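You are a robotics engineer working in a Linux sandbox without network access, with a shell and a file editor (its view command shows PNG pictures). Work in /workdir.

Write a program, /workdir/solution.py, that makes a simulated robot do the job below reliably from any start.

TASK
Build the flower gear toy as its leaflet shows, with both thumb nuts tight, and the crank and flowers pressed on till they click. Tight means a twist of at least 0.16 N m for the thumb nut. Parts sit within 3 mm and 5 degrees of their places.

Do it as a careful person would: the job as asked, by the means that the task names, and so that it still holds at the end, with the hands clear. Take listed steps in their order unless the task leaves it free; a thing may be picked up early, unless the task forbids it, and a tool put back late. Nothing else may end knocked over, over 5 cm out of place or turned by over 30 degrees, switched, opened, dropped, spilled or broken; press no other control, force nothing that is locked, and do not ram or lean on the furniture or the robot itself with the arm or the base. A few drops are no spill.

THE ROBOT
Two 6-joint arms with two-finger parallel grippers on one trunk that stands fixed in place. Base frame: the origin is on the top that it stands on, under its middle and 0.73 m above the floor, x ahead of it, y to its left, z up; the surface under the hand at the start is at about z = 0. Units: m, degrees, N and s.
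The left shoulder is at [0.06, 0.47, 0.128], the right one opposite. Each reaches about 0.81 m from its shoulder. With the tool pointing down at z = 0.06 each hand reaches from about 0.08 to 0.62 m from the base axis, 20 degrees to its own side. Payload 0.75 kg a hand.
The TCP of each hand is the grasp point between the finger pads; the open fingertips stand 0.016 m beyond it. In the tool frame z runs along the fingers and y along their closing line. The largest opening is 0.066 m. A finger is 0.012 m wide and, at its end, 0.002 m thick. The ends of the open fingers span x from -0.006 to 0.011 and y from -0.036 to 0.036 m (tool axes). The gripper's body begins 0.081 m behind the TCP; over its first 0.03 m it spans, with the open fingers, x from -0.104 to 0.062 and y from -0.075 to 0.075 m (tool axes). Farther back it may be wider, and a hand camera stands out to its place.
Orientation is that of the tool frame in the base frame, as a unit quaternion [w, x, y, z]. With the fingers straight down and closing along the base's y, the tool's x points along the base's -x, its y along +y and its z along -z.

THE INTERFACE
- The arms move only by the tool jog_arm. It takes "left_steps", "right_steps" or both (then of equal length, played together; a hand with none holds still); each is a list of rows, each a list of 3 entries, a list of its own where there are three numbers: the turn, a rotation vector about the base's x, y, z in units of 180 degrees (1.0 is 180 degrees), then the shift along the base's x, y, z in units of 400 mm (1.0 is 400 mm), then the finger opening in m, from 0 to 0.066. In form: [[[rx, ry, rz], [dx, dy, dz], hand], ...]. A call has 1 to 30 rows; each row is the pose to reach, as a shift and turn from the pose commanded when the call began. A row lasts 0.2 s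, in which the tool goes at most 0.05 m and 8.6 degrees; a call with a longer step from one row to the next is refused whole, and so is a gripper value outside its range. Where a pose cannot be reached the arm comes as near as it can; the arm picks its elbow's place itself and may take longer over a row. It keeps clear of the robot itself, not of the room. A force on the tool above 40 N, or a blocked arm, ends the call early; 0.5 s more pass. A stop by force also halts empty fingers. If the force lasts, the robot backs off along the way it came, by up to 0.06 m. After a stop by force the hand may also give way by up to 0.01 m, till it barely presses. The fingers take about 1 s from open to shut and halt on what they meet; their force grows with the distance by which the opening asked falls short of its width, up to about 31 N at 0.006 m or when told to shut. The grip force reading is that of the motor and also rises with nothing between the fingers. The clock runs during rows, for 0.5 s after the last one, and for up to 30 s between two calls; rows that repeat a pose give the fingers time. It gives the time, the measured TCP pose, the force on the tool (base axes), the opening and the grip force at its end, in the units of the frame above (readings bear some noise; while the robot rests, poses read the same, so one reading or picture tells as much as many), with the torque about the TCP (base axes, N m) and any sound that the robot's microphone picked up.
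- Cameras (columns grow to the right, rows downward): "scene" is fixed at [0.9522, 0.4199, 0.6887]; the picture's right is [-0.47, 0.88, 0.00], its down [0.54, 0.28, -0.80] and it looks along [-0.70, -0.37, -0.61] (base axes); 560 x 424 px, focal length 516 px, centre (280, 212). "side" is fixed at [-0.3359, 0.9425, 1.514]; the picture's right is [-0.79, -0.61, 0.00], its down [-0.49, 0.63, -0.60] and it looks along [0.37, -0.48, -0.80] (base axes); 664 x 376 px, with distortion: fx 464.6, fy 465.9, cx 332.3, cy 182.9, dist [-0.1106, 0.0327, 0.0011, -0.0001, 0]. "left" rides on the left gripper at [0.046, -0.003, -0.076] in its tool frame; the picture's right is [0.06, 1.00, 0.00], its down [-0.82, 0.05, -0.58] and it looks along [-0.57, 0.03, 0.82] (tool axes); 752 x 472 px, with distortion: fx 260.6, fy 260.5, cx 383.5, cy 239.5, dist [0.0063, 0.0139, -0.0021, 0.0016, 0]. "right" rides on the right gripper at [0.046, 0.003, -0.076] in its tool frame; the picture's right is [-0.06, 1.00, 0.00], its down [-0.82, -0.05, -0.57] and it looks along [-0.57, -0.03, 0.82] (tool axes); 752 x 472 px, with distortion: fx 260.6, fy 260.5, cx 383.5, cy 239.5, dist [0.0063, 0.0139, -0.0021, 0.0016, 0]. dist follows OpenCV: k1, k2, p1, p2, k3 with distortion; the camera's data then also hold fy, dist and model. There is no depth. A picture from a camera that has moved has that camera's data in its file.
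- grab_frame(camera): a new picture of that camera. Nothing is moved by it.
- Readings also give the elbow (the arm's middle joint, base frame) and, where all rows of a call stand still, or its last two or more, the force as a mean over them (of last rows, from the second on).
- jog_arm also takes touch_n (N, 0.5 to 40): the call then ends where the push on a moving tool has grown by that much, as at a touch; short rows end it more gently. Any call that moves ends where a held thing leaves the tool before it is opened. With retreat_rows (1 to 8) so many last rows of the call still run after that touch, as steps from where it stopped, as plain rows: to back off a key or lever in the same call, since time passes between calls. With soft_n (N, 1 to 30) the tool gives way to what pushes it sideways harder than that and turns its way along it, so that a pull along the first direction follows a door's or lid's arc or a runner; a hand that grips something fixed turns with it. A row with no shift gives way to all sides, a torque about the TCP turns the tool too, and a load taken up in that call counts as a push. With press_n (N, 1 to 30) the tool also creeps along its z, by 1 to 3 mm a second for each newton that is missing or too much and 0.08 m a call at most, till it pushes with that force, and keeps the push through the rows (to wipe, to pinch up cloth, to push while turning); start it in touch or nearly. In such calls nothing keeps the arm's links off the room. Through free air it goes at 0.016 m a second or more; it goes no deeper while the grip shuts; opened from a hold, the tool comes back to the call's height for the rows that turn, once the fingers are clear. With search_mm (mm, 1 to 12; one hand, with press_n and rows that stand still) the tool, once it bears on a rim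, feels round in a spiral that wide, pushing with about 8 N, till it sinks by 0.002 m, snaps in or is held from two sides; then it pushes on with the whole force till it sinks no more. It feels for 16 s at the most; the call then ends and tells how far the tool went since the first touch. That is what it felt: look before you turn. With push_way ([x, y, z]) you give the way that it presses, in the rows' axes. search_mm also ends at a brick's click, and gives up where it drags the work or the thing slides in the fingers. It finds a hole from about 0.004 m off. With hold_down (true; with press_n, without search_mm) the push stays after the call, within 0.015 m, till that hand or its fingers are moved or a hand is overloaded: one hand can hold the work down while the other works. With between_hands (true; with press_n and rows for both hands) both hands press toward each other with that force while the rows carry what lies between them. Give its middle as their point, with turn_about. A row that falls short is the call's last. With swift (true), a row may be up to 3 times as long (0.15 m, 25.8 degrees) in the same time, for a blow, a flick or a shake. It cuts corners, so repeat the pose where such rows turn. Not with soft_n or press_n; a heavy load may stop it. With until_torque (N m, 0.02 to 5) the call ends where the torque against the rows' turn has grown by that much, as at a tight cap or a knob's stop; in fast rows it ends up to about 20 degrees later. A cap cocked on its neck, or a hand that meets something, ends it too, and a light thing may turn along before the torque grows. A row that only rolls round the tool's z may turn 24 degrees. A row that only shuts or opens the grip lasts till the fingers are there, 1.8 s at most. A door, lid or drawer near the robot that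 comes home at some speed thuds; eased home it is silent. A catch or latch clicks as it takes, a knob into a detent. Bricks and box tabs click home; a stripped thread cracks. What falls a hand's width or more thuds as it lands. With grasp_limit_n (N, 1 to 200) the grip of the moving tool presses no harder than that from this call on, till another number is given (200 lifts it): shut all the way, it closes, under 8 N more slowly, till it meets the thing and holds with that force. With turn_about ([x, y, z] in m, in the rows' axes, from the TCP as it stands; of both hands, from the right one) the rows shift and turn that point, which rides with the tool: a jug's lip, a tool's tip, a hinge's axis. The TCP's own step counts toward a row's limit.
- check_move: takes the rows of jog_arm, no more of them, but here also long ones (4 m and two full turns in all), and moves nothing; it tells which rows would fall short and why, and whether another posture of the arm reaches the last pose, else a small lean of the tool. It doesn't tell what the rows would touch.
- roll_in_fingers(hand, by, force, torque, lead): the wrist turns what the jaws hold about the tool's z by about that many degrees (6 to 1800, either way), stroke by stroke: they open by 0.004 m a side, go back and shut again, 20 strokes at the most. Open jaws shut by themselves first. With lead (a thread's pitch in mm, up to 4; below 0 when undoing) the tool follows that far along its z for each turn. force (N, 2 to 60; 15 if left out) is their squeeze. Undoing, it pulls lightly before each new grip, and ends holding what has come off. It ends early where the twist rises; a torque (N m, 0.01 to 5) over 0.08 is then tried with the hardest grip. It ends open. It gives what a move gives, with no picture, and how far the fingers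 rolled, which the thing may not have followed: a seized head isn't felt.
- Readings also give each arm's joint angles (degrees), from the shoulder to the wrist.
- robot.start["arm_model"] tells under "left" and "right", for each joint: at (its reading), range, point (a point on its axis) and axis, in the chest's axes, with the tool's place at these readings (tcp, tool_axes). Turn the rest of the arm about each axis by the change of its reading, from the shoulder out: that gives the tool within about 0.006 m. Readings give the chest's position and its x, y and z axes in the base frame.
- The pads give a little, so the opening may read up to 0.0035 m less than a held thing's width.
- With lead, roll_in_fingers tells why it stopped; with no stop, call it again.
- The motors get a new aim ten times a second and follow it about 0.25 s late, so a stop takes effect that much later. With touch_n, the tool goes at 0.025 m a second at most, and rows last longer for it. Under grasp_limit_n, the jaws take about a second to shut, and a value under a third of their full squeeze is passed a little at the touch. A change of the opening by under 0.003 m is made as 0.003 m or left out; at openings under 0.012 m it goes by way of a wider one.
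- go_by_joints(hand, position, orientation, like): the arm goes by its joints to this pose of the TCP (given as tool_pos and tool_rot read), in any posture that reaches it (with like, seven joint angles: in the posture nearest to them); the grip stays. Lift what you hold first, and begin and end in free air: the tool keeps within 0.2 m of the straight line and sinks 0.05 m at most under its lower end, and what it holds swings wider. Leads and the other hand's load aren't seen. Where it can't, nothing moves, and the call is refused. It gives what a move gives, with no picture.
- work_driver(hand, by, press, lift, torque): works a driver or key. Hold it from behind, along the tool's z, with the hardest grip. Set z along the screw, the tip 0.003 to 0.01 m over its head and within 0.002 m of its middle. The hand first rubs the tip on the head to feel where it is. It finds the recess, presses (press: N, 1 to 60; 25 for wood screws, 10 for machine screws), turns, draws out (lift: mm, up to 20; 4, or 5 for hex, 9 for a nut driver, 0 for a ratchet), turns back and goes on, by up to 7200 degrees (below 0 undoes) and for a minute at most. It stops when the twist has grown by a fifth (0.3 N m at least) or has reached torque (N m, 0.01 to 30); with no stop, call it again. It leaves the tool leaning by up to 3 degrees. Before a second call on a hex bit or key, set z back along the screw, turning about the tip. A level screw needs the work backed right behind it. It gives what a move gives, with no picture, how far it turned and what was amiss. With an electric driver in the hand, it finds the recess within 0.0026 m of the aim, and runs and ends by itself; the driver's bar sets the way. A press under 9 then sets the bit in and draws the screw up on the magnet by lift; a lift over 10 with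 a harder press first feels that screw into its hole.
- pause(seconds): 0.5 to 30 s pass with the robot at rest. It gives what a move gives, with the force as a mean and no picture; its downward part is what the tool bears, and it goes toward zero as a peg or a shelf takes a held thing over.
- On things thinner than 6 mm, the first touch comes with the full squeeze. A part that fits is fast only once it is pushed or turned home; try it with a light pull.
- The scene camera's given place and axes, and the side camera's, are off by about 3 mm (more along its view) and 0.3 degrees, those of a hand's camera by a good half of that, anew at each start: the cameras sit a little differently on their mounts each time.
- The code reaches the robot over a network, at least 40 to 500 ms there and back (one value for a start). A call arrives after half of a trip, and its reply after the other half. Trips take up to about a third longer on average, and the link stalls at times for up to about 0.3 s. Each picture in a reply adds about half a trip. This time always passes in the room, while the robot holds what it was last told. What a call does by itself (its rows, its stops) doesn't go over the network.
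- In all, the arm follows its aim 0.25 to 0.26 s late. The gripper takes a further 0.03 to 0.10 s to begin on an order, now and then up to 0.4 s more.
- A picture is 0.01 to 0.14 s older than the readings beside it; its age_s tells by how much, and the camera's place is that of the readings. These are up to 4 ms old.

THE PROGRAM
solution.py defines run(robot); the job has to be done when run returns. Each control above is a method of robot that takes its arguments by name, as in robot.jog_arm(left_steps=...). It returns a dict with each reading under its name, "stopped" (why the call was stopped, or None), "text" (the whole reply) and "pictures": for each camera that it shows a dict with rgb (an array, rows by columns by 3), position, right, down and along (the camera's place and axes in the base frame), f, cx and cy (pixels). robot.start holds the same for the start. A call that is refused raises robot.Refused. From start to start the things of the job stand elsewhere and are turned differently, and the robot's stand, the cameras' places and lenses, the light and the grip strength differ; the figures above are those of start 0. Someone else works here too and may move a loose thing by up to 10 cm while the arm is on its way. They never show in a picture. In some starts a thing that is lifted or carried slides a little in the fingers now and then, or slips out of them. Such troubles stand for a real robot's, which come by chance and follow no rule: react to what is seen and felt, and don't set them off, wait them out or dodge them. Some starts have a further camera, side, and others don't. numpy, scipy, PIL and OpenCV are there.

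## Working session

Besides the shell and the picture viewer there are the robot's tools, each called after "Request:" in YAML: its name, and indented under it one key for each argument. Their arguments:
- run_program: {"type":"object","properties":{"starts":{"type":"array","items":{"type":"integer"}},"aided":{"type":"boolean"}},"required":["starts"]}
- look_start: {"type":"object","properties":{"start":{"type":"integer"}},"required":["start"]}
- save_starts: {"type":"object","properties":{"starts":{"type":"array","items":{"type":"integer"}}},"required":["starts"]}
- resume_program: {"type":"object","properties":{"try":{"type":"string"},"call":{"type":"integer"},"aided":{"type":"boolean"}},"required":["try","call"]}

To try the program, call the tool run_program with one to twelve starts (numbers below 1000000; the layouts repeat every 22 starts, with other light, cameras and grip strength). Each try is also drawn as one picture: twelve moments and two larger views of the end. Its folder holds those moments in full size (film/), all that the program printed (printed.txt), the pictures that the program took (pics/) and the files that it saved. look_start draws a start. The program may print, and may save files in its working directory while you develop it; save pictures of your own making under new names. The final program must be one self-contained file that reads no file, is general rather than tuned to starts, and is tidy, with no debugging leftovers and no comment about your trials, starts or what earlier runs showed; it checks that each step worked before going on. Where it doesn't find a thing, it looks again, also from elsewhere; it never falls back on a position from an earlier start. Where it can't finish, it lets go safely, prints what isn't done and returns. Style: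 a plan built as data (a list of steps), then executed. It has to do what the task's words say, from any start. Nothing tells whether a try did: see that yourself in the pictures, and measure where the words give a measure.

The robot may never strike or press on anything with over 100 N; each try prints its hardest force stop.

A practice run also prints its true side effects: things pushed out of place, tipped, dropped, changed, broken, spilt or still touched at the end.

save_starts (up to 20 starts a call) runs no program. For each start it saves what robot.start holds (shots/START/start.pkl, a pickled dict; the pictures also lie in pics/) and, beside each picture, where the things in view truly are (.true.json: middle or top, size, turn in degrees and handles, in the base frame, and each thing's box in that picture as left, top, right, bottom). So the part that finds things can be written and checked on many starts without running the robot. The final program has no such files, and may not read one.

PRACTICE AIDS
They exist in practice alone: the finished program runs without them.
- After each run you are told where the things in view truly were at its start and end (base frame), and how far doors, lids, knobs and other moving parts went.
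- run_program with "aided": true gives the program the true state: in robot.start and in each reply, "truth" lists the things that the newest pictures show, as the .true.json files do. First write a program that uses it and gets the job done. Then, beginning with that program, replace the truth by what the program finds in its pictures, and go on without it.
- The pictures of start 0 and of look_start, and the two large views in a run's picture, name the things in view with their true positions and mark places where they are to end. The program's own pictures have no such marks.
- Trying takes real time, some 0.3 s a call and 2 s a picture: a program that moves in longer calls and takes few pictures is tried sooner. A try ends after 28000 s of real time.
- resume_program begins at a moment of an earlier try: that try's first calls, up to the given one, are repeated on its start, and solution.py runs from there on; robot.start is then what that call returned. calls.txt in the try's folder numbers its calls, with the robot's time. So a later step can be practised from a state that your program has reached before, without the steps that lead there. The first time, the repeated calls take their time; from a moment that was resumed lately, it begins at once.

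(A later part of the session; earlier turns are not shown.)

```bash
cd /workdir; cat src/k_job.py dev/tail.py dev/build.py dev/exp2.py
```

```text
from j_crew import *


# ---------------------------------------------------------------- both hands: handling the parts

# A part's pose in the base when it is home, how high above that it meets its counterpart, and the number of turns
# about its axis that do as well.
Seat = namedtuple("Seat", "frame entry choices")
LYING = np.r_[2.0, 2.0, 0.7, 2 * DEG, 2 * DEG, 3 * DEG]
HELD = np.r_[1.5, 0.3, 1.0, 1 * DEG, 3 * DEG, 3 * DEG]
SLACK = 2.5


class Guess:
    """Where an opening truly is, beside its measured place, in view of the misses so far."""

    def __init__(self):
        self.places = np.stack(np.meshgrid(*[np.arange(-3.6, 3.7, 0.3)] * 2, [0.0]), -1).reshape(-1, 3)
        self.odds = 1 / (1 + (self.places ** 2).sum(1) / 2) ** 3

    def chances(self, landing, catch):
        return 1 / (1 + (((self.places - landing * [1, 1, 0]) ** 2).sum(-1) / catch ** 2) ** 2)

    def best(self):
        return self.places[np.argmax(self.chances(self.places[:, None], 1.2) @ self.odds)]

    def missed(self, landing):
        self.odds = self.odds * (1 - 0.85 * self.chances(landing, 1.0))


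class Crew(Scouts):
    def pick(self, hand, part, leg):
        """Takes a part, and lifts it clear."""
        part.put(part.local @ inverse(part.frame) @ leg.start, part.anchor)
        hand.travel(backed(part.frame @ leg.grip.tool), leg.opening[0])
        view = hand.look()
        if part.tint:
            frame, agrees = hand.study(view, part, LYING, 8)
            log("  before", "%.2f" % agrees, show(twist_between(part.frame, frame)))  #dbg
            if agrees < PLAUSIBLE:
                part.put(None)
                raise Trouble(f"the {part.name} is not where it was")
            part.leave(frame)
        target = part.frame @ leg.grip.tool
        hand.slide(backed(target, 16), target)
        missed = twist_between(np.eye(4), inverse(target) @ hand.tool)
        hand.squeeze(0)
        log("  grasp", show(missed), "width", hand.width, leg.grip.hold.width)  #dbg
        if not leg.grip.hold.width - 3.6 < hand.width < leg.grip.hold.width + 2:
            raise Trouble(f"the fingers did not close on the {part.name}")
        grasp = leg.grip.tool @ nudged(np.eye(4), missed * [1, 0, 1, 0, 1, 1])
        hand.held, hand.in_hand = part, inverse(grasp)
        if part.kind is STRIP:
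            self.survey.known.discard("strip")
        hand.slide(shifted(hand.tool, 22 * Z), step=4.0)

    def study_held(self, hand, spreads=HELD):
        """Takes a picture, and measures in it how the held part sits in the fingers."""
        view = hand.look()
        if hand.held.kind is not AXLE:
            frame, agrees = hand.study(view, hand.held, spreads, 6, hand.tool @ pose(PAD - 4 * Z))
            log("  held", "%.2f" % agrees, show(twist_between(hand.in_hand, inverse(hand.tool) @ frame)))  #dbg
            if agrees > 0.2:
                hand.in_hand = inverse(hand.tool) @ frame
                hand.carry()

    def release(self, hand, opening):
        hand.squeeze(opening)
        hand.held = None
        hand.slide(backed(hand.tool), step=6.0)

    def lay(self, hand, part, leg):
        """Lays the held part down, and sees how it has come to rest."""
        floor = placed(leg.end, part.kind.shape.points)[:, 2].min()  #dbg
        hand.travel(shifted(leg.end, 20 * Z) @ inverse(hand.in_hand))
        self.study_held(hand)
        hand.dip(shifted(leg.end, 0.5 * Z) @ inverse(hand.in_hand), 3.0)
        log("  laid at", placed(part.frame, part.kind.shape.points)[:, 2].min() - floor, hand.reply[hand.hand + "_force"])  #dbg
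        self.release(hand, leg.opening[1] + 4)
        spot, view = part.middle, hand.look()
        frame, agrees = hand.study(view, part, LYING, 6)
        log("  lies", "%.2f" % agrees, show(twist_between(part.frame, frame)))  #dbg
        part.leave(frame)
        if agrees < SURE:
            part.put(None)
            self.find_at([part], [view], spot)

    def bring(self, part, seat, fitters=SIDE, leaning=4.0):
        """Carries a part, changing the grip as needed, till a hand holds it ready for its seat."""
        for _ in range(6):
            if part.local is None:
                self.find(part)
            goals = self.survey.frame("base") @ seat.frame @ spins(seat.choices)
            leg = Planner(self.bench, part, goals, fitters, leaning).first_leg()
            if leg is None:
                raise Trouble(f"the {part.name} cannot be grasped")
            log(" leg", leg.hand, "hold", leg.grip.hold.width, "from", leg.start[:3, 3], describe(leg.start @ leg.grip.tool), "to", leg.end[:3, 3], describe(leg.end @ leg.grip.tool), leg.opening)  #dbg
            hand = self.use(leg.hand)
            self.pick(hand, part, leg)
            if leg.outcome is None:
                return hand, leg, seat._replace(frame=inverse(self.survey.frame("base")) @ leg.end)
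            self.lay(hand, part, leg)
        raise Trouble(f"the {part.name} could not be turned the right way up")

    def over_seat(self, hand, seat, height, beside=0):
        return shifted(self.survey.frame("base") @ seat.frame, height * Z + beside) @ inverse(hand.in_hand)

    def off_seat(self, part, seat):
        return twist_between(self.survey.frame("base") @ seat.frame, part.frame)

    def engage(self, hand, seat, depth=5.0):
        """Lowers the held part till it has entered this deep. After a miss it lifts it, looks, and tries beside."""
        part, guess, drift = hand.held, Guess(), 0 * Z
        hand.travel(self.over_seat(hand, seat, seat.entry + 22))
        self.study_held(hand)
        for _ in range(12):
            aim = guess.best()
            hand.slide(self.over_seat(hand, seat, seat.entry + 12, aim - drift), step=3.0)
            self.study_held(hand, HELD / 2)
            hand.dip(self.over_seat(hand, seat, seat.entry - 3, aim - drift), 5.0)
            log("  peck", aim[:2], show(self.off_seat(part, seat)), hand.reply[hand.hand + "_force"])  #dbg
            if 2.5 < seat.entry - self.off_seat(part, seat)[2] < depth:
                hand.bear(part.frame[:3, 3], 0 * Z, 13.0, np.zeros((3, 2)))
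                log("  bear", show(self.off_seat(part, seat)), hand.reply[hand.hand + "_force"])  #dbg
            landing = self.off_seat(part, seat)[:3]
            self.survey.doubt("base", 0.4, 0.15 * DEG)
            if seat.entry - landing[2] > depth:
                return
            guess.missed(landing)
            drift = drift + 0.3 * (landing - aim) * [1, 1, 0]
        raise Trouble(f"the {part.name} does not go into its place")

    def lower(self, hand, seat, twist):
        """Takes the engaged part down to its seat. Where it catches, it is twisted to and fro by this angle."""
        part = hand.held
        for swing in (0, 0, twist, 1.5 * twist):
            off = self.off_seat(part, seat)
            beside, height = off[:3] * [0.7, 0.7, 0], max(off[2] - 5, 0)
            swings = [shifted(self.survey.frame("base") @ seat.frame @ flat_pose(0, 0, side * swing), height * Z + beside)
                      @ inverse(hand.in_hand) for side in (1, -1) if swing]
            if swings:
                hand.slide(*swings, step=2.0)
            hand.dip(self.over_seat(hand, seat, -1.0, beside), 4.0)
            log("  down", show(self.off_seat(part, seat)), hand.reply[hand.hand + "_force"])  #dbg
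            self.survey.doubt("base", 0.5, 0.2 * DEG)
            if self.off_seat(part, seat)[2] < SLACK:
                return
        raise Trouble(f"the {part.name} does not go down")

    def leave_seated(self, hand, seat, opening):
        """Lets go of the seated part, and looks whether it is in its place."""
        part = hand.held
        hand.slide(hand.tool)
        self.release(hand, opening)
        part.put(seat.frame, "base")
        frame, agrees = hand.study(hand.look(), part, LYING * [0.5, 0.5, 3, 1, 1, 1], 5)
        log("  seated", "%.2f" % agrees, show(twist_between(self.survey.frame("base") @ seat.frame, frame)))  #dbg
        if part.tint:
            part.put(inverse(self.survey.frame("base")) @ frame, "base")

    def mount(self, part, seat, twist):
        hand, leg, seat = self.bring(part, seat)
        self.engage(hand, seat)
        self.lower(hand, seat, twist)
        self.leave_seated(hand, seat, leg.opening[1])

    def fit_axle(self, colour):
        self.mount(self.parts[f"{colour} axle"], Seat(pose((HOLES[colour], AXLE_LINE, 10)), 14, 24), 5 * DEG)

    def fit_gear(self, colour):
        """Its teeth are turned to fall between those of the neighbours that are there."""
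        order = list(HOLES)
        neighbours = [other for other in order if abs(order.index(other) - order.index(colour)) == 1
                      and self.parts[f"{other} gear"].anchor == "base"]
        phase = np.angle(sum(-np.exp(-1j * TEETH[other] * yaw_of(self.parts[f"{other} gear"].local)) for other in neighbours))
        seat = Seat(flat_pose(HOLES[colour], AXLE_LINE, phase / TEETH[colour], BASE_TOP), 20, TEETH[colour])
        self.mount(self.parts[f"{colour} gear"], seat, 7 * DEG)

    def fit_strip(self):
        self.mount(self.parts["strip"], Seat(pose((0, AXLE_LINE, POST_TOP)), STUD_TOP - POST_TOP, 1), 0.7 * DEG)


PLAN = ([("survey_table",)] + [("fit_axle", colour) for colour in HOLES]
        + [("fit_gear", colour) for colour in ("red", "blue", "green", "yellow", "pink")] + [("fit_strip",)])
import os,pickle,time,traceback,sys,resource
np.set_printoptions(precision=2,suppress=True,linewidth=200)
def log(*a): print(*a,file=LOG,flush=True)
def show(t): return t*[1,1,1,1/DEG,1/DEG,1/DEG]
def describe(T): return 'tilt%d yaw%d'%(angle_between(T[:3,2],-Z)/DEG,np.arctan2(-T[0,1],T[1,1])/DEG)
class Rec:
    def __init__(s,r): s.r=r; s.start=r.start; s.Refused=r.Refused; s.n=0; s.last={k:v for k,v in r.start.items() if k!='pictures'}; s.log=[]; os.makedirs('snaps',exist_ok=True); s.calls=0; s.tag=''
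    def grab_frame(s,camera):
        r=s.r.grab_frame(camera=camera); s.calls+=1
        d=dict(r['pictures'][camera]); d.update(cam=camera,read=s.last,truth=r.get('truth'),tag=s.tag); d['rgb']=cv2.imencode('.jpg',d['rgb'][...,::-1],[1,97,cv2.IMWRITE_JPEG_SAMPLING_FACTOR,cv2.IMWRITE_JPEG_SAMPLING_FACTOR_444])[1]
        pickle.dump(d,open(f'snaps/{s.n:03d}_{camera}.pkl','wb')); s.n+=1
        return r
    def __getattr__(s,name):
        f=getattr(s.r,name)
        def g(**kw):
            r=f(**kw); s.calls+=1
            s.last={k:v for k,v in r.items() if k not in('pictures','truth')}
            s.log.append((s.calls,name,kw,s.last))
            extra=[l for l in r['text'].split('\n') if not l.startswith(('t:','left_','right_','chest','left joints','right joints'))]
            if extra: log('   >>',s.calls,name,' | '.join(extra)[:300])
            return r
        return g
def state_of(crew):
    b=crew.bench
    return dict(survey=b.survey.__dict__,parts={n:{k:v for k,v in p.__dict__.items() if k not in('survey','kind')} for n,p in b.parts.items()},whites=b.whites,others={k:v[1] for k,v in b.others.items()},
        hands={h:dict(aim=a.aim,grip=a.grip,seats=a.seats,joints=a.joints) for h,a in crew.hands.items()},calls=crew.robot.calls)
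def restore(crew,d):
    b=crew.bench; b.survey.__dict__.update(d['survey']); b.whites=d['whites']
    for n,p in d['parts'].items(): b.parts[n].__dict__.update(p)
    for k,F in d['others'].items(): b.others[k]=({'robot':ROBOT_FEET,'rest':REST,'leaflet':LEAFLET}[k],F)
    for h,a in d['hands'].items(): crew.hands[h].__dict__.update(a)
    crew.robot.calls=d['calls']
def run(robot):
    global LOG
    LOG=open('log.txt','w'); robot=Rec(robot); crew=Crew(robot); first=0; t0=time.time()
    if 'resume' in OPTS:
        r,k=OPTS['resume'].split(':'); first=int(k); restore(crew,pickle.load(open(f'/workdir/runs/{r}/state{first:02d}.pkl','rb')))
    try:
        for k,(name,*args) in enumerate(PLAN):
            if k<first or k in eval(OPTS.get('skip','()')): continue
            pickle.dump(state_of(crew),open(f'state{k:02d}.pkl','wb'))
            if k>=int(OPTS.get('stop',99)): break
            log('STEP',k,name,args,'call',robot.calls,'t',robot.last['t'],'real %.0f cpu %.0f'%(time.time()-t0,time.process_time()))
            (crew.do if hasattr(crew,'do') else lambda n,*a:getattr(crew,n)(*a))(name,*args)
        pickle.dump(state_of(crew),open(f'state{len(PLAN):02d}.pkl','wb'))
        log('END call',robot.calls,'real %.0f cpu %.0f'%(time.time()-t0,time.process_time()),'MB',resource.getrusage(0).ru_maxrss//1000)
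    except Exception as e:
        log(traceback.format_exc()); print('FAILED at step',k,name,args,repr(e))
    pickle.dump(robot.log,open('log.pkl','wb'))
"""python3 dev/build.py [final | resume RUN STEP] [stop=N]"""
import sys,glob,re
args=sys.argv[1:]; final='final' in args
imports=[]; body=[]
for f in sorted(glob.glob('/workdir/src/[a-z]_*.py')):
    lines=[]
    for l in open(f).read().split('\n'):
        if re.match(r'from [a-z]_\w+ import \*',l): continue
        if re.match(r'(import|from) ',l): imports.append(l); continue
        if final and l.rstrip().endswith('#dbg'): continue
        lines.append(l)
    body.append('\n'.join(lines).strip('\n'))
imports=list(dict.fromkeys(imports))
std=[i for i in imports if re.search(r'collections|itertools|functools|dataclasses',i)]; rest=sorted((i for i in imports if i not in std),key=lambda i:(i.startswith('from'),i))
head=open('/workdir/src/head.txt').read() if glob.glob('/workdir/src/head.txt') else ''
text=head+'\n'.join(std)+'\n\n'+'\n'.join(rest)+'\n\n'+'\n\n\n'.join(body)+'\n'
if not final:
    opts=dict(a.split('=') for a in args if '=' in a)
    text+='\nOPTS=%r\n'%opts+open('/workdir/dev/tail.py').read()
    if 'exp' in opts: text+='\n'+open('/workdir/dev/%s.py'%opts['exp']).read()
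open('/workdir/solution.py','w').write(text); compile(text,'solution.py','exec'); print(len(text.split('\n')),'lines')
def run(robot):
    global LOG
    LOG=open('log.txt','w'); robot=Rec(robot); crew=Crew(robot); t0=time.time()
    restore(crew,pickle.load(open('/workdir/runs/014_start2/state01.pkl','rb')))
    rng=np.random.default_rng(1)
    part=crew.parts['green axle']; seat=Seat(pose((HOLES['yellow'],AXLE_LINE,10)),14,2.5,24)
    hand,leg,seat=crew.bring(part,seat)
    hand.travel(crew.over_seat(hand,seat,seat.entry+16)); crew.study_held(hand)
    def off(): return crew.off_seat(part,seat)
    def say(t): log('   ',t,show(off()),hand.reply['left_force'],hand.width)
    def peck(bias,dip=5):
        path=hand.line(crew.over_seat(hand,seat,seat.entry-3,-bias),2.0)
        path+=[path[-1]+np.array([0,1,0,0,0,0])*k*dip/3/520 for k in (1,2,3)]
        hand.move(path); say('peck')
    for trial in range(8):
        bias=np.array([8.,0,0])
        hand.slide(crew.over_seat(hand,seat,seat.entry+12,-bias),step=3.0); crew.study_held(hand)
        log('flat',trial,'snap',robot.n-1); peck(bias)
        if trial==2 or trial==7: hand.slide(crew.over_seat(hand,seat,seat.entry+12,-bias),step=3.0); crew.study_held(hand)
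        if trial==2: break
    for trial in range(30):
        ang=rng.random()*6.28; bias=heading(ang)*(0.5,1.0,1.5)[trial%3]
        crew.survey.doubt('base',0.7,0.3*DEG)
        hand.slide(crew.over_seat(hand,seat,seat.entry+12,-bias),step=3.0); crew.study_held(hand)
        log('trial',trial,'bias',bias[:2],'snap',robot.n-1,'base',crew.survey.state[crew.survey.slots['base']]*[1,1,1/DEG])
        peck(bias); o=off(); inside=o[2]<seat.entry-4.5
        log('  RESULT',inside,'%.1f'%length(o[:2]),o[:3])
        if inside:
            hand.slide(shifted(hand.tool,-(off()[2]+3)*Z),step=3.0); say('down')
            hand.slide(shifted(hand.tool,24*Z),step=4.0)
    hand.look()
    log('time',time.time()-t0,robot.calls)
```

```bash
cd /workdir; cat src/d_sight.py src/e_survey.py
```

```text
from c_things import *


# ---------------------------------------------------------------- pictures

def reported_pose(picture):
    axes = np.column_stack([picture["right"], picture["down"], picture["along"]])
    return pose(np.array(picture["position"]) * 1000, Rotation.from_matrix(axes).as_matrix())


class View:
    """A hand camera's picture, freed of distortion, with the camera's pose."""

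    def __init__(self, hand, picture, joints, width):
        self.hand, self.joints, self.width = hand, joints, width
        self.focal = np.array([picture["f"], picture.get("fy", picture["f"])])
        self.centre = np.array([picture["cx"], picture["cy"]])
        lens = np.array([[self.focal[0], 0, self.centre[0]], [0, self.focal[1], self.centre[1]], [0, 0, 1]])
        self.size = np.array(picture["rgb"].shape[1::-1])
        maps = cv2.initUndistortRectifyMap(lens, np.array(picture.get("dist", [0.0] * 5)), None, lens,
                                           tuple(self.size), cv2.CV_32FC1)
        self.rgb = cv2.GaussianBlur(cv2.remap(picture["rgb"], *maps, cv2.INTER_CUBIC), (0, 0), 0.6)
        inside = cv2.remap(np.ones(self.rgb.shape[:2], np.uint8), *maps, cv2.INTER_NEAREST)
        self.blind = 1 - cv2.erode(inside, np.ones((5, 5)), borderValue=0)
        self.pose, self.masks = reported_pose(picture), {}

    @property
    def eye(self):
        return self.pose[:3, 3]

    def ahead(self, points):
        return (points - self.eye) @ self.pose[:3, :3]

    def pixels(self, points):
        local = self.ahead(points)
        return local[..., :2] / np.maximum(local[..., 2:], 1.0) * self.focal + self.centre

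    def rays(self, pixels):
        flat = (np.asarray(pixels, float) - self.centre) / self.focal
        return unit(np.concatenate([flat, np.ones_like(flat[..., :1])], -1) @ self.pose[:3, :3].T)

    def on_level(self, pixels, z):
        rays = self.rays(pixels)
        return self.eye + rays * ((z - self.eye[2]) / np.minimum(rays[..., 2:], -1e-3))

    def shows(self, points, blind=None):
        at = self.pixels(np.atleast_2d(points))[None]
        return sampled(self.blind if blind is None else blind, at, cv2.INTER_NEAREST, 1)[0] == 0

    def paint(self, mask, corners, value=1, origin=(0, 0)):
        """Fills the outline of a convex body, given by its corners."""
        corners = corners[self.ahead(corners)[:, 2] > 8]
        if len(corners) > 2:
            at = np.round(np.clip(self.pixels(corners) - origin, -5000, 5000) * 16).astype(np.int32)
            cv2.fillConvexPoly(mask, cv2.convexHull(at), value, shift=4)


def sampled(image, pixels, method=cv2.INTER_LINEAR, outside=0):
    pixels = np.clip(pixels, -1e4, 1e4).astype(np.float32)
    return cv2.remap(image, pixels[..., 0], pixels[..., 1], method, borderValue=outside)


class Edges:
    """Model edge points matched to the steps that a picture shows across them.

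    A one-channel image has to fall outward; in a colour image any step counts."""

    def __init__(self, view, image, points, ways, reach, least=4.0, blind=None):
        blind = view.blind if blind is None else blind
        self.view = view
        self.open = view.shows(points, blind) if len(points) else np.zeros(0, bool)
        self.found = self.open.copy()
        self.pixels, self.normals = np.zeros((2, len(points), 2))
        self.offsets, self.strength = np.zeros((2, len(points)))
        if not self.open.any():
            return
        at = view.pixels(points[self.open])
        tangents = unit(view.pixels(points[self.open] + 0.01 * ways[self.open]) - at)
        normals = np.c_[-tangents[:, 1], tangents[:, 0]]
        steps = np.arange(-np.ceil(reach) - 1, np.ceil(reach) + 1.1, 0.5)
        lines = at[:, None] + steps[:, None] * normals[:, None]
        profile = np.mean([sampled(image, lines + side * tangents[:, None]) for side in (-0.8, 0, 0.8)], 0, np.float32)
        fall = profile[:, :-2] - profile[:, 2:]
        fall = np.linalg.norm(fall, axis=2) if fall.ndim == 3 else fall
        fall[sampled(blind, lines[:, 1:-1], cv2.INTER_NEAREST, 1) > 0] = np.nan
        before, here, after = fall[:, :-2], fall[:, 1:-1], fall[:, 2:]
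        peaks = (here >= before) & (here >= after) & (here > least)
        best = np.argmax(np.where(peaks, here * np.exp(-0.5 * (steps[2:-2] / reach) ** 2), 0), 1)
        rows = np.arange(len(at))
        before, here, after = (np.nan_to_num(a[rows, best]) for a in (before, here, after))
        offsets = steps[best + 2] + 0.25 * (before - after) / np.minimum(before - 2 * here + after, -1e-6)
        self.found[self.open] = peaks[rows, best]
        self.offsets[self.open], self.strength[self.open] = offsets, here
        self.pixels[self.open], self.normals[self.open] = at + offsets[:, None] * normals, normals

    def share(self, within=1.0):
        return float((self.found & (np.abs(self.offsets) < within)).sum() / max(self.open.sum(), 1))

    def misfit(self, points):
        """For the matched points: the gaps to the picture's edges, and how a shift of each closes them."""
        points, normals = points[self.found], self.normals[self.found] * self.view.focal
        local = self.view.ahead(points)
        gaps = ((self.pixels[self.found] - self.view.pixels(points)) * self.normals[self.found]).sum(1)
        slope = np.c_[normals, -(normals * local[:, :2]).sum(1) / local[:, 2]] / local[:, 2:]
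        return gaps, slope @ self.view.pose[:3, :3].T, points


def twist_slope(slope, points, about):
    return np.c_[slope, np.cross(points - about, slope)]


def robust_weights(gaps, scale):
    return 1 / (1 + (gaps / scale) ** 2) ** 2 / scale ** 2


def shrinking(reach, last=2.0):
    reaches = [last, last]
    while reaches[0] < reach:
        reaches.insert(0, reaches[0] * 1.7)
    return reaches
from d_sight import *


# ---------------------------------------------------------------- where the hands and the fixtures truly are

class Fixture:
    """A flat thing on the table whose edges tell a camera where it is."""

    def __init__(self, size, foot, top, colour, holes=()):
        self.size, self.top, self.colour = size, top, np.float32(colour)
        outlines = [(oblong(*size), 4.0, 1)] + [(hole, 1.5, -1) for hole in holes]
        parts = [(lifted(at, top), lifted(way, 0) * sense, np.full(len(at), (top - foot) * (sense > 0)))
                 for outline, step, sense in outlines for at, way, _ in [along_outline(outline, step)]]
        self.points, self.ways, self.drops = (np.concatenate(column) for column in zip(*parts))

    def edges(self, view, frame):
        """Edge points with their directions and numbers. A side face in view shows at its top or at its foot."""
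        points, ways = placed(frame, self.points), self.ways @ frame[:3, :3].T
        feet = points - self.drops[:, None] * Z
        faced = (self.drops > 0) & ((np.cross(ways, Z) * (view.eye - points)).sum(1) > 0)
        along = unit(view.pixels(points + 0.1 * ways) - view.pixels(points))
        apart = np.abs((along[:, ::-1] * [-1, 1] * (view.pixels(feet) - view.pixels(points))).sum(1))
        tops, both = np.flatnonzero(~faced | (apart > 4) | (apart < 0.5)), np.flatnonzero(faced & (apart > 4))
        numbers = np.r_[tops, both]
        return np.r_[self.points[tops], self.points[both] - self.drops[both, None] * Z], self.ways[numbers], numbers


WARM, PALE = (1, 0, -0.7), (0, 0.3, 0.7)
FIXTURES = {
    "base": Fixture(BASE_SIZE, 0, BASE_TOP, WARM, [SLOT] + [circle(3.1, (u, AXLE_LINE)) for u in HOLES.values()]),
    "gear board": Fixture(BOARD_SIZE, 0, BOARD_TOP, WARM),
    "flower board": Fixture(BOARD_SIZE, 0, BOARD_TOP, WARM),
    "strip": Fixture(STRIP_SIZE, REST_TOP, REST_TOP + STRIP_THICK, PALE, STRIP_HOLES),
}
OFFSET, FLEX, STAND, LOCAL, MOUNT = slice(0, 6), slice(6, 12), slice(12, 15), slice(15, 21), slice(21, 27)
ARM_SPREAD = np.r_[[2.5 * DEG] * 6, [0.15 * DEG] * 6, [1.5] * 3, [0.3] * 3, [0.07 * DEG] * 3, [2.0] * 3, [0.2 * DEG] * 3]


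class Survey:
    """One Kalman filter for each arm's errors, its camera's seat, and the fixtures' places."""

    def __init__(self):
        self.slots, self.known = {}, set()
        spreads = []
        for name in list(SIDE) + list(FIXTURES):
            spread = ARM_SPREAD if name in SIDE else [30.0, 30.0, 0.2]
            self.slots[name] = np.arange(len(spread)) + len(spreads)
            spreads += list(spread)
        self.state, self.cover = np.zeros(len(spreads)), np.diag(np.square(spreads))
        self.last_seen_from = {hand: 0 * Z for hand in SIDE}

    def frame(self, name):
        return flat_pose(*self.state[self.slots[name]])

    def doubt(self, name, shift, yaw):
        slot = self.slots[name]
        self.cover[slot, slot] += np.square([shift, shift, yaw])

    def put(self, name, x, y, yaw):
        slot = self.slots[name]
        self.state[slot] = x, y, yaw
        self.cover[slot, :] = self.cover[:, slot] = 0
        self.doubt(name, 20.0, 0.1)
        self.known.add(name)

    def pinned(self, frame, names=FIXTURES):
        """A pose in the frame of the nearest fixture, so that it follows when that one is measured anew."""
        name = min(self.known & set(names), key=lambda name: length((self.frame(name) - frame)[:2, 3]), default=None)
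        return (inverse(self.frame(name)) @ frame if name else frame), name

    def offsets(self, hand):
        return self.state[self.slots[hand]][OFFSET]

    def _bend(self, hand, joints):
        errors = self.state[self.slots[hand]]
        return errors[OFFSET] + errors[FLEX] * (gravity_load(*forward(hand, joints)) - USUAL_LOAD)

    def _local(self, hand):
        return nudged(np.eye(4), self.state[self.slots[hand]][LOCAL])

    def mount(self, hand):
        return nudged(CAMERA_SEAT[hand], self.state[self.slots[hand]][MOUNT])

    def tool(self, hand, joints):
        """The tool's true pose at these readings."""
        tool = forward(hand, joints + self._bend(hand, joints))[0]
        return shifted(tool, self.state[self.slots[hand]][STAND]) @ self._local(hand)

    def joints_for(self, hand, tool):
        """The readings at which the tool truly has this pose; NaN out of reach."""
        true = backward(hand, shifted(tool @ inverse(self._local(hand)), -self.state[self.slots[hand]][STAND]))
        return true if np.isnan(true).any() else true - self._bend(hand, true - self.offsets(hand))

    def _camera_slope(self, view):
        """How the camera shifts and turns with each entry of the state."""
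        tool = self.tool(view.hand, view.joints)
        view.pose = tool @ self.mount(view.hand)
        _, points, lines = forward(view.hand, view.joints + self._bend(view.hand, view.joints))
        joints = jacobian(view.eye, points, lines)
        own = np.kron(np.eye(2), tool[:3, :3])
        local = own.copy()
        local[:3, 3:] = -cross_matrix(view.eye - tool[:3, 3]) @ tool[:3, :3]
        slope = np.zeros((6, len(self.state)))
        load = gravity_load(*forward(view.hand, view.joints)) - USUAL_LOAD
        slope[:, self.slots[view.hand]] = np.c_[joints, joints * load, np.eye(6)[:, :3], local, own]
        return slope

    def _fixture_slope(self, name, slope, points, view, camera):
        rows = -twist_slope(slope, points, view.eye) @ camera
        rows[:, self.slots[name]] += twist_slope(slope, points, self.frame(name)[:3, 3])[:, [0, 1, 5]]
        return rows

    def advance(self, view, strain=1.0):
        """The local error fades with the way gone since the last picture."""
        tool = forward(view.hand, view.joints)[0]
        marker = tool[:3, 3] + 100 * tool[:3, 0]
        keep = 0.9 * np.exp(-length(marker - self.last_seen_from[view.hand]) / 80)
        self.last_seen_from[view.hand] = marker
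        slot = self.slots[view.hand][LOCAL]
        self.state[slot] *= keep
        self.cover[slot, :] *= keep
        self.cover[:, slot] *= keep
        self.cover[slot, slot] += ARM_SPREAD[LOCAL] ** 2 * (strain ** 2 - keep ** 2)
        view.pose = self.tool(view.hand, view.joints) @ self.mount(view.hand)

    def hide_fingers(self, view):
        fingers, tool = np.zeros_like(view.blind), view.pose @ inverse(self.mount(view.hand))
        for hull in finger_hulls(view.width):
            view.paint(fingers, placed(tool, hull))
        fingers[int(0.8 * len(fingers)):] = 1
        view.blind |= cv2.dilate(fingers, np.ones((5, 5)))

    def seat_camera(self, view):
        """Fits the fingers' edges, which tells how the camera sits on the hand. Gives the share that fits."""
        points, ways = finger_edges(view.width)
        image, slot = -16 * np.sqrt(np.maximum(view.rgb.max(2), 1, dtype=np.float32)), self.slots[view.hand][MOUNT]
        before, prior = self.state.copy(), np.linalg.inv(self.cover)
        for reach in shrinking(25):
            view.pose = self.mount(view.hand)
            edges = Edges(view, image, points, ways, reach)
            for _ in range(3):
                gaps, slope, at = edges.misfit(points)
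                rows = np.zeros((len(gaps), len(before)))
                rows[:, slot] = -twist_slope(slope, at, view.eye)
                weighted = rows.T * robust_weights(gaps, reach / 2.5)
                information = prior + weighted @ rows
                self.state += np.linalg.solve(information, weighted @ gaps + prior @ (before - self.state))
                view.pose = self.mount(view.hand)
        if edges.share() > 0.6:
            self.cover = np.linalg.inv(information)
        else:
            self.state = before
        return edges.share()

    def _match(self, view, name, reach, blind):
        frame, fixture = self.frame(name), FIXTURES[name]
        points, ways, numbers = fixture.edges(view, frame)
        edges = Edges(view, view.rgb @ fixture.colour, placed(frame, points), ways @ frame[:3, :3].T, reach, blind=blind)
        return edges, points, numbers

    def _reach(self, view, name, blind):
        """How far from the model its edges may lie in the picture; None if too little of it is in view."""
        edges, points, _ = self._match(view, name, 2, blind)
        if edges.open.sum() < 20:
            return None
        edges.found = edges.open
        _, slope, points = edges.misfit(placed(self.frame(name), points))
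        rows = self._fixture_slope(name, slope, points, view, self._camera_slope(view))
        return float(np.clip(3 * np.sqrt(np.percentile(((rows @ self.cover) * rows).sum(1), 75)), 3, 30))

    def _share(self, view, name, blind):
        edges, _, numbers = self._match(view, name, 2, blind)
        return len(set(numbers[edges.found & (np.abs(edges.offsets) < 1)])) / max(len(set(numbers[edges.open])), 1)

    def locate(self, view, names, blind=None):
        """Fits the fixtures' edges in a picture. Tells for each one in view whether it did fit."""
        reaches = {name: reach for name in names for reach in [self._reach(view, name, blind)] if reach}
        if not reaches:
            return {}
        before, prior = self.state.copy(), np.linalg.inv(self.cover)
        for reach in shrinking(max(reaches.values())):
            matches = {name: self._match(view, name, reach, blind) for name in reaches}
            for _ in range(3):
                camera = self._camera_slope(view)
                information, pull = prior.copy(), prior @ (before - self.state)
                for name, (edges, points, _) in matches.items():
                    gaps, slope, points = edges.misfit(placed(self.frame(name), points))
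                    rows = self._fixture_slope(name, slope, points, view, camera)
                    weighted = rows.T * robust_weights(gaps, reach / 2.5) * np.minimum(edges.strength[edges.found] / 12, 1)
                    information += weighted @ rows
                    pull += weighted @ gaps
                self.state += np.linalg.solve(information, pull)
            self._camera_slope(view)
        shares = {name: self._share(view, name, blind) for name in reaches}
        view.surprise, view.shares = float((self.state - before) @ prior @ (self.state - before)), shares  #dbg
        worst = min(shares, key=shares.get)
        if shares[worst] > 0.5:
            self.cover = np.linalg.inv(information)
            return dict.fromkeys(shares, True)
        self.state = before
        self._camera_slope(view)
        return {worst: False, **self.locate(view, set(reaches) - {worst}, blind)}

    def search(self, view, name, near, span=(70, 70), yaws=np.arange(-104, -75, 2) * DEG):
        """Finds a fixture's oblong in a picture by its colour, and takes that as its place."""
        fixture, cell, rim = FIXTURES[name], 2.0, 8.0
        image, seen = view.rgb @ fixture.colour, (view.blind == 0).astype(np.float32)
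        inner = tuple(int(side / cell) | 1 for side in fixture.size)
        bands = [tuple(side + int(grow * rim / cell) for side in inner) for grow in (-2, 0, 2)]
        extent = [np.arange(-half, half + 1, cell) for half in np.array(fixture.size) / 2 + max(span) + rim]
        grid = np.stack([*np.meshgrid(*extent), np.full((len(extent[1]), len(extent[0])), fixture.top)], -1)
        best = (-np.inf, None)
        for yaw in yaws:
            points = placed(flat_pose(*near, yaw), grid)
            at = view.pixels(points)
            weight = sampled(seen, at)
            sums = [cv2.boxFilter(np.dstack([sampled(image, at) * weight, weight]), -1, band, normalize=False,
                                  borderType=cv2.BORDER_CONSTANT) for band in bands]
            inside, outside = sums[1] - sums[0], sums[2] - sums[1]
            score = inside[..., 0] / (inside[..., 1] + 50) - outside[..., 0] / (outside[..., 1] + 1)
            score[(np.abs(points[..., :2] - near) > span).any(-1)] = -np.inf
            index = np.unravel_index(np.argmax(score), score.shape)
            best = max(best, (score[index], (*points[index][:2], yaw)), key=lambda entry: entry[0])
        self.put(name, *best[1])
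```

```bash
cd /workdir; cat src/i_plan.py src/j_crew.py
```

```text
from h_bench import *


# ---------------------------------------------------------------- choosing grips, and places to change them

Grip = namedtuple("Grip", "tool hold cost")
Leg = namedtuple("Leg", "hand grip start end opening outcome")
PITCHES = np.r_[np.arange(-170, 181, 10), 45, -45, 135, -135] * DEG
STEEPEST, BACK_OFF, LEG_COST = 57 * DEG, 30.0, 4.0
SPARE_PLACES = ((165, 0), (150, 190), (150, -190), (310, 290), (310, -320))


def spins(count):
    return np.array([flat_pose(0, 0, k * 2 * np.pi / count) for k in range(count)])


def backed(tool, distance=BACK_OFF):
    return shifted(tool, -distance * tool[:3, 2])


def grips_of(kind, known={}):
    """The poses of the tool, in the part's frame, at which only the pads touch the part."""
    if id(kind) not in known:
        known[id(kind)] = []
        for rank, hold in enumerate(kind.holds):
            points = hand_points(hold.width + 2)
            for line in hold.lines if hold.width < OPEN - 5 else ():
                for pitch in PITCHES:
                    axes = hanging(line - np.pi / 2, pitch)
                    tool = pose(hold.centre - axes @ (PAD - hold.reach * Z), axes)
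                    if all(kind.shape.depths(placed(backed(tool, back), points)).max() < -0.3 for back in (0, 8, 16)):
                        known[id(kind)].append(Grip(tool, hold, 0.5 * rank))
    return known[id(kind)]


def ease(hand, offsets, tools, leaning):
    """A cost for each of many poses of the tool: for its lean, and for joints near their ends; infinite out of reach."""
    tilts = np.arccos(np.clip(-tools[..., 2, 2], -1, 1))
    costs, fair = np.full(tilts.shape, np.inf), (tilts < STEEPEST) & (np.abs(tools[..., 2, 1]) < 0.6)
    there = tools[fair]
    before, above = there.copy(), there.copy()
    before[:, :3, 3] -= BACK_OFF * there[:, :3, 2]
    above[:, 2, 3] += BACK_OFF
    joints = backward(hand, np.array([there, before, above])) - offsets
    spare = margins(joints).min(0) / DEG
    cost = (np.square(np.maximum(16 - spare, 0) / 12).sum(1) + 0.15 * joints[0, :, 5] ** 2 + 3 * there[:, 2, 1] ** 2
            + leaning * (tilts[fair] / (30 * DEG)) ** 2)
    costs[fair] = np.where((spare > 1).all(1), cost, np.inf)
    return costs


class Planner:
    """Finds the cheapest chain of carries that brings a part to one of its goal poses."""

    def __init__(self, bench, part, goals, fitters, leaning, failed=()):
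        self.bench, self.part, self.kind, self.failed = bench, part, part.kind, failed
        self.grips, self.solids = grips_of(part.kind), bench.solids(part)
        self.goals, self.fitters, self.leaning = goals, fitters, leaning

    def resting(self, place, axes):
        return pose(np.r_[(place - axes @ self.kind.shape.middle)[:2], place[2] - (self.kind.shape.points @ axes[2]).min()], axes)

    def spare_places(self):
        """Free level places near the handy ones."""
        radius = self.kind.shape.radius + 12
        disc = lifted(np.r_[circle(radius, corners=16), circle(radius * 0.6, corners=12), circle(radius * 0.25, corners=4)], 0)
        shifts = sorted(((x, y, 0) for x in range(-75, 76, 15) for y in range(-105, 106, 15)), key=length)
        for handy in SPARE_PLACES:
            for place in np.array(shifts, float) + np.r_[handy, 0]:
                place[2] = max(self.bench.floors(place, -radius))
                if place[2] <= BOARD_TOP and clearance(disc + place + 5 * Z, self.solids) > 4.5 and not any(
                        length((part.middle - place)[:2]) < radius + part.kind.shape.radius + 10
                        for part in self.bench.seen_parts(self.part) if part.kind is not STRIP):
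                    yield place
                    break

    def stops(self):
        """Ways to lay the part down: the poses to let go at, the poses that it may then be taken from."""
        headings = spins(12)[:, :3, :3]
        for place in self.spare_places():
            if self.kind.steady is not None:
                standing = [self.resting(place, axes) for axes in spins(24)[:, :3, :3]]
                leaning = [self.resting(place, axes @ turn(X * tilt)) for axes in headings
                           for tilt in (self.kind.steady, -self.kind.steady) if tilt]
                yield standing + leaning, standing
            for rest in self.kind.rests:
                for axes in headings:
                    lying = self.resting(place, axes @ turn(X * rest)) @ spins(2 - self.kind.folds % 2)
                    yield lying, lying

    def table(self, frames, leaning=1.0, hands=SIDE):
        """The costs by pose of the part, hand and grip."""
        tools = np.array(frames)[:, None] @ np.array([grip.tool for grip in self.grips])
        return np.stack([ease(hand, self.bench.survey.offsets(hand), tools, leaning) + (0 if hand in hands else np.inf)
                         for hand in SIDE], 1)

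    def room(self, hand, tool, width, gaps):
        """The widest opening at which the hand has room at this pose, and a cost for how little that is."""
        _, joints, _ = forward(hand, backward(hand, tool))
        forearm = joints[2] + np.linspace(0, 1, 8)[:, None] * (joints[4] - joints[2])
        if clearance(forearm, self.solids, 50) < 45:
            return width, np.inf
        results = []
        for gap in gaps:
            points = hand_points(min(width + 2 * gap, OPEN))
            points = np.concatenate([placed(at, points) for at in (tool, backed(tool, 10), backed(tool), shifted(tool, 20 * Z))])
            free = clearance(points, self.solids, 5.0)
            results.append((0.15 * max(4 - free, 0) ** 2 + 0.3 * (gaps[0] - gap) if free > 0.7 else np.inf, min(width + 2 * gap, OPEN)))
            if free >= 3:
                break
        return min(results)[::-1]

    def chain(self, stops, limit=np.inf):
        """The first carry of the cheapest chain by way of these stops."""
        takes = [self.part.frame @ spins(self.kind.folds)] + [taken for _, taken in stops]
        leaves = [left for left, _ in stops] + [self.goals]
        frames = [np.concatenate(group) for group in (takes, leaves)]
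        taken_from, left_at = (np.repeat(np.arange(len(group)) + first, [len(poses) for poses in group])
                               for group, first in ((takes, 0), (leaves, 1)))
        costs = [self.table(frames[0]) + [grip.cost for grip in self.grips] + LEG_COST,
                 np.concatenate([self.table(left) for left in leaves[:-1]] + [self.table(self.goals, self.leaning, self.fitters)])]
        tools = frames[0][taken_from == 0][:, None] @ np.array([grip.tool for grip in self.grips])
        for tool in self.failed:
            alike = (np.abs(tools - tool)[..., :3, :3].max((2, 3)) < 0.3) & (np.abs(tools - tool)[..., :3, 3].max(2) < 8)
            costs[0][taken_from == 0] += 3.0 * alike[:, None]
        openings = {}
        for _ in range(1500):
            picks, places = (np.minimum.reduceat(cost, np.flatnonzero(np.diff(np.r_[-1, stop]))) for cost, stop
                             in zip(costs, (taken_from, left_at)))
            to_go = np.r_[np.full(len(picks), np.inf), 0]
            for _ in range(4):
                to_go[:-1] = (picks + (places + to_go[1:, None, None]).min(0)).min((1, 2))
            if to_go[0] >= limit:
                return None
            onward, stop, steps = places + to_go[1:, None, None], 0, []
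            while stop < len(picks):
                hand, grip = np.unravel_index(np.argmin(picks[stop] + onward.min(0)), picks.shape[1:])
                following = 1 + np.argmin(onward[:, hand, grip])
                for end, (stops_of, here) in enumerate(((taken_from, stop), (left_at, following))):
                    steps.append((end, np.argmin(np.where(stops_of == here, costs[end][:, hand, grip], np.inf)), hand, grip))
                stop = following
            unchecked = [step for step in steps if step not in openings]
            for end, row, hand, grip in unchecked:
                openings[end, row, hand, grip], cost = self.room(list(SIDE)[hand], frames[end][row] @ self.grips[grip].tool,
                                                                 self.grips[grip].hold.width, (4.0, 2.5) if end else (6.5, 4.5, 3.0))
                costs[end][row, hand, grip] += cost
            if not unchecked:
                (_, start, hand, grip), (_, end, _, _) = steps[:2]
                log("  plan %.1f" % to_go[0], len(steps) // 2, "legs, checks", len(openings))  #dbg
                outcome = None if len(steps) == 2 else takes[left_at[end]][0]
                return Leg(list(SIDE)[hand], self.grips[grip], frames[0][start], frames[1][end],
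                           (openings[steps[0]], openings[steps[1]]), outcome)
        return None

    def first_leg(self):
        return self.chain([], 2 * LEG_COST) or self.chain(list(self.stops()))
from i_plan import *


# ---------------------------------------------------------------- both hands: looking over the table

# Places (x, y on the hand's own side, z), yaws and pitches of the tool.
SETTLING_LOOKS = [((290, 60, 190), 0, 0), ((270, 20, 130), -50, 10), ((280, 60, 110), 30, -10), ((240, 120, 120), -100, 0)]
OVERVIEW = [((360, 150, 190), 0, 15), ((280, 200, 190), 0, 0), ((170, 130, 190), 0, 0), ((170, 330, 190), 0, 0),
            ((280, 330, 190), 0, 0), ((370, 330, 190), 0, 0), ((300, 450, 190), 0, 0)]
FIXTURE_REGIONS = {"base": (285, 0), "strip": (397, 0), "gear board": (310, 300), "flower board": (310, -345)}
SURE, PLAUSIBLE = 0.48, 0.33


class Scouts:
    def __init__(self, robot):
        self.robot, self.bench = robot, Bench()
        self.survey, self.parts = self.bench.survey, self.bench.parts
        self.hands = {side: Hand(robot, side, self.bench) for side in SIDE}

    def use(self, side):
        """This side's hand, with the other one out of its way."""
        for other in self.hands.values():
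            if other.hand != side:
                self.park(other)
        return self.hands[side]

    def park(self, hand):
        if length(twist_between(hand.tool, parked(hand.hand))[:3]) > 30:
            hand.travel(parked(hand.hand))

    def look_from(self, hand, place, yaw, pitch):
        """One picture of the table from above. Fixtures that are not yet known are sought in it."""
        side = SIDE[hand.hand]
        hand.travel(pose(np.multiply(place, (1, side, 1)), hanging(side * yaw * DEG, pitch * DEG)), OPEN)
        view = hand.look()
        for name, near in FIXTURE_REGIONS.items():
            shown = view.shows(placed(flat_pose(*near, -90 * DEG), FIXTURES[name].points)).mean()
            if name not in self.survey.known and shown > (0.4 if name in ("base", "strip") else 0.7) and abs(view.eye[1] - near[1]) < 160:
                self.survey.search(view, name, near)
                if not self.survey.locate(view, sorted(self.survey.known)).get(name):
                    self.survey.known.remove(name)
                log("found", name, name in self.survey.known, self.survey.state[self.survey.slots[name]])  #dbg
        view.pin = self.survey.pinned(view.pose)
        white = table_white(view, self.survey)
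        if white is not None:
            self.bench.whites[hand.hand].append(white)
        return view

    def survey_table(self):
        """Finds the arms' errors, the fixtures, the leaflet and every part."""
        for hand in self.hands.values():
            hand.reset_aim()
        views = []
        for side in SIDE:
            hand = self.use(side)
            hand.travel(pose((290, 60 * SIDE[side], 110), hanging(0)))
            for opening in (20.0, OPEN):
                hand.squeeze(opening)
                self.survey.seat_camera(Arm.look(hand))
            views += [self.look_from(hand, *station) for station in SETTLING_LOOKS + OVERVIEW]
        if set(FIXTURES) - self.survey.known:
            raise Trouble("not found: " + ", ".join(set(FIXTURES) - self.survey.known))
        for view in views:
            local, anchor = view.pin
            view.pose = self.survey.frame(anchor) @ local if anchor else local
        for colour, place in zip(HOLES, AXLE_STORE):
            self.parts[f"{colour} axle"].put(pose(place), "gear board")
        self.parts["sign"].put(pose(SIGN_STORE), "flower board")
        self.parts["strip"].put(pose(REST_TOP * Z), "strip")
        self.bench.others["rest"] = (REST, self.survey.frame("strip"))
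        self.bench.others["leaflet"] = (LEAFLET, find_leaflet(views, self.bench.solids()[:3] + [(STRIP.bulk, self.parts["strip"].frame)]))
        self.find_parts(views)
        nuts = [self.parts[f"{side} nut"] for side in POSTS]
        if all(nut.local is not None for nut in nuts) and nuts[0].middle[1] < nuts[1].middle[1]:
            for nut, frame in zip(nuts, (nuts[1].frame, nuts[0].frame)):
                nut.leave(frame)

    def close_views(self, spot, count=3):
        """Pictures of a spot from nearby, from sides as far apart as the arm and the room allow."""
        hand = self.use("left" if spot[1] > 0 else "right")
        yaws, tools = np.arange(0, 360, 20) * DEG, []
        for yaw in yaws:
            eye = spot + 150 * (np.cos(30 * DEG) * Z - np.sin(30 * DEG) * heading(yaw))
            axes = hanging(yaw, 15 * DEG)
            tools.append(pose(eye - axes @ CAMERA_SEAT[hand.hand][:3, 3], axes))
        costs = ease(hand.hand, self.survey.offsets(hand.hand), np.array(tools), 0)
        costs[[clearance(placed(tool, hand_points(OPEN)), self.bench.solids()) < 12 for tool in tools]] = np.inf
        chosen = []
        while len(chosen) < count and np.isfinite(costs.min()):
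            chosen.append(np.argmin(costs))
            costs = costs + 8 * np.maximum(1 - np.abs(wrapped(yaws - yaws[chosen[-1]])) / (110 * DEG), 0)
        views = []
        for index in sorted(chosen, key=lambda k: hand.joints_for(tools[k])[5]):
            hand.travel(tools[index], OPEN)
            views.append(hand.look())
        return views

    def missing(self, tint):
        return [part for part in self.parts.values() if part.tint == tint and part.local is None]

    def find_at(self, parts, views, spot):
        """Puts down the one of these parts that lies at a spot, if one does. Closer pictures are added to the views."""
        worth, part, frame = self.bench.identify(parts, views, spot)
        if worth < SURE:
            views += self.close_views(spot)
            worth, part, frame = self.bench.identify(parts, views, spot)
        log("spot", spot, "%.2f" % worth, part and part.name, frame is not None and (placed(frame, part.kind.shape.middle), round(angle_between(frame[:3, 2], Z) / DEG)))  #dbg
        if worth > PLAUSIBLE:
            part.leave(frame)

    def find_parts(self, views):
        """Seeks every coloured part whose place is not known."""
        for tint in TINTS:
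            tried = [placed(self.survey.frame("base"), (u, AXLE_LINE, 30)) for u in POSTS.values()]
            while self.missing(tint) and len(tried) < 8:
                leaflet, stand = self.bench.others["leaflet"]
                spots = [spot for spot in coloured_spots(views, self.bench.masks(views, tint), (70, 570), (-610, 610))
                         if all(length((spot - other)[:2]) > 20 for other in tried)
                         and not (leaflet.depths(placed(inverse(stand), spot - np.outer((-6, 25, 60, 100), X))) > 0).any()]
                if not spots:
                    break
                tried.append(spots[0])
                self.find_at(self.missing(tint), views, spots[0])

    def find(self, part):
        """Seeks a part that is not where it was, on the whole table."""
        views = []
        for side in sorted(SIDE, key=lambda side: -length(twist_between(self.hands[side].tool, parked(side))[:3])):
            views += [self.look_from(self.use(side), *station) for station in SETTLING_LOOKS[:1] + OVERVIEW]
            self.find_parts(views)
            if part.local is not None:
                return
        raise Trouble(f"the {part.name} was not found")
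```

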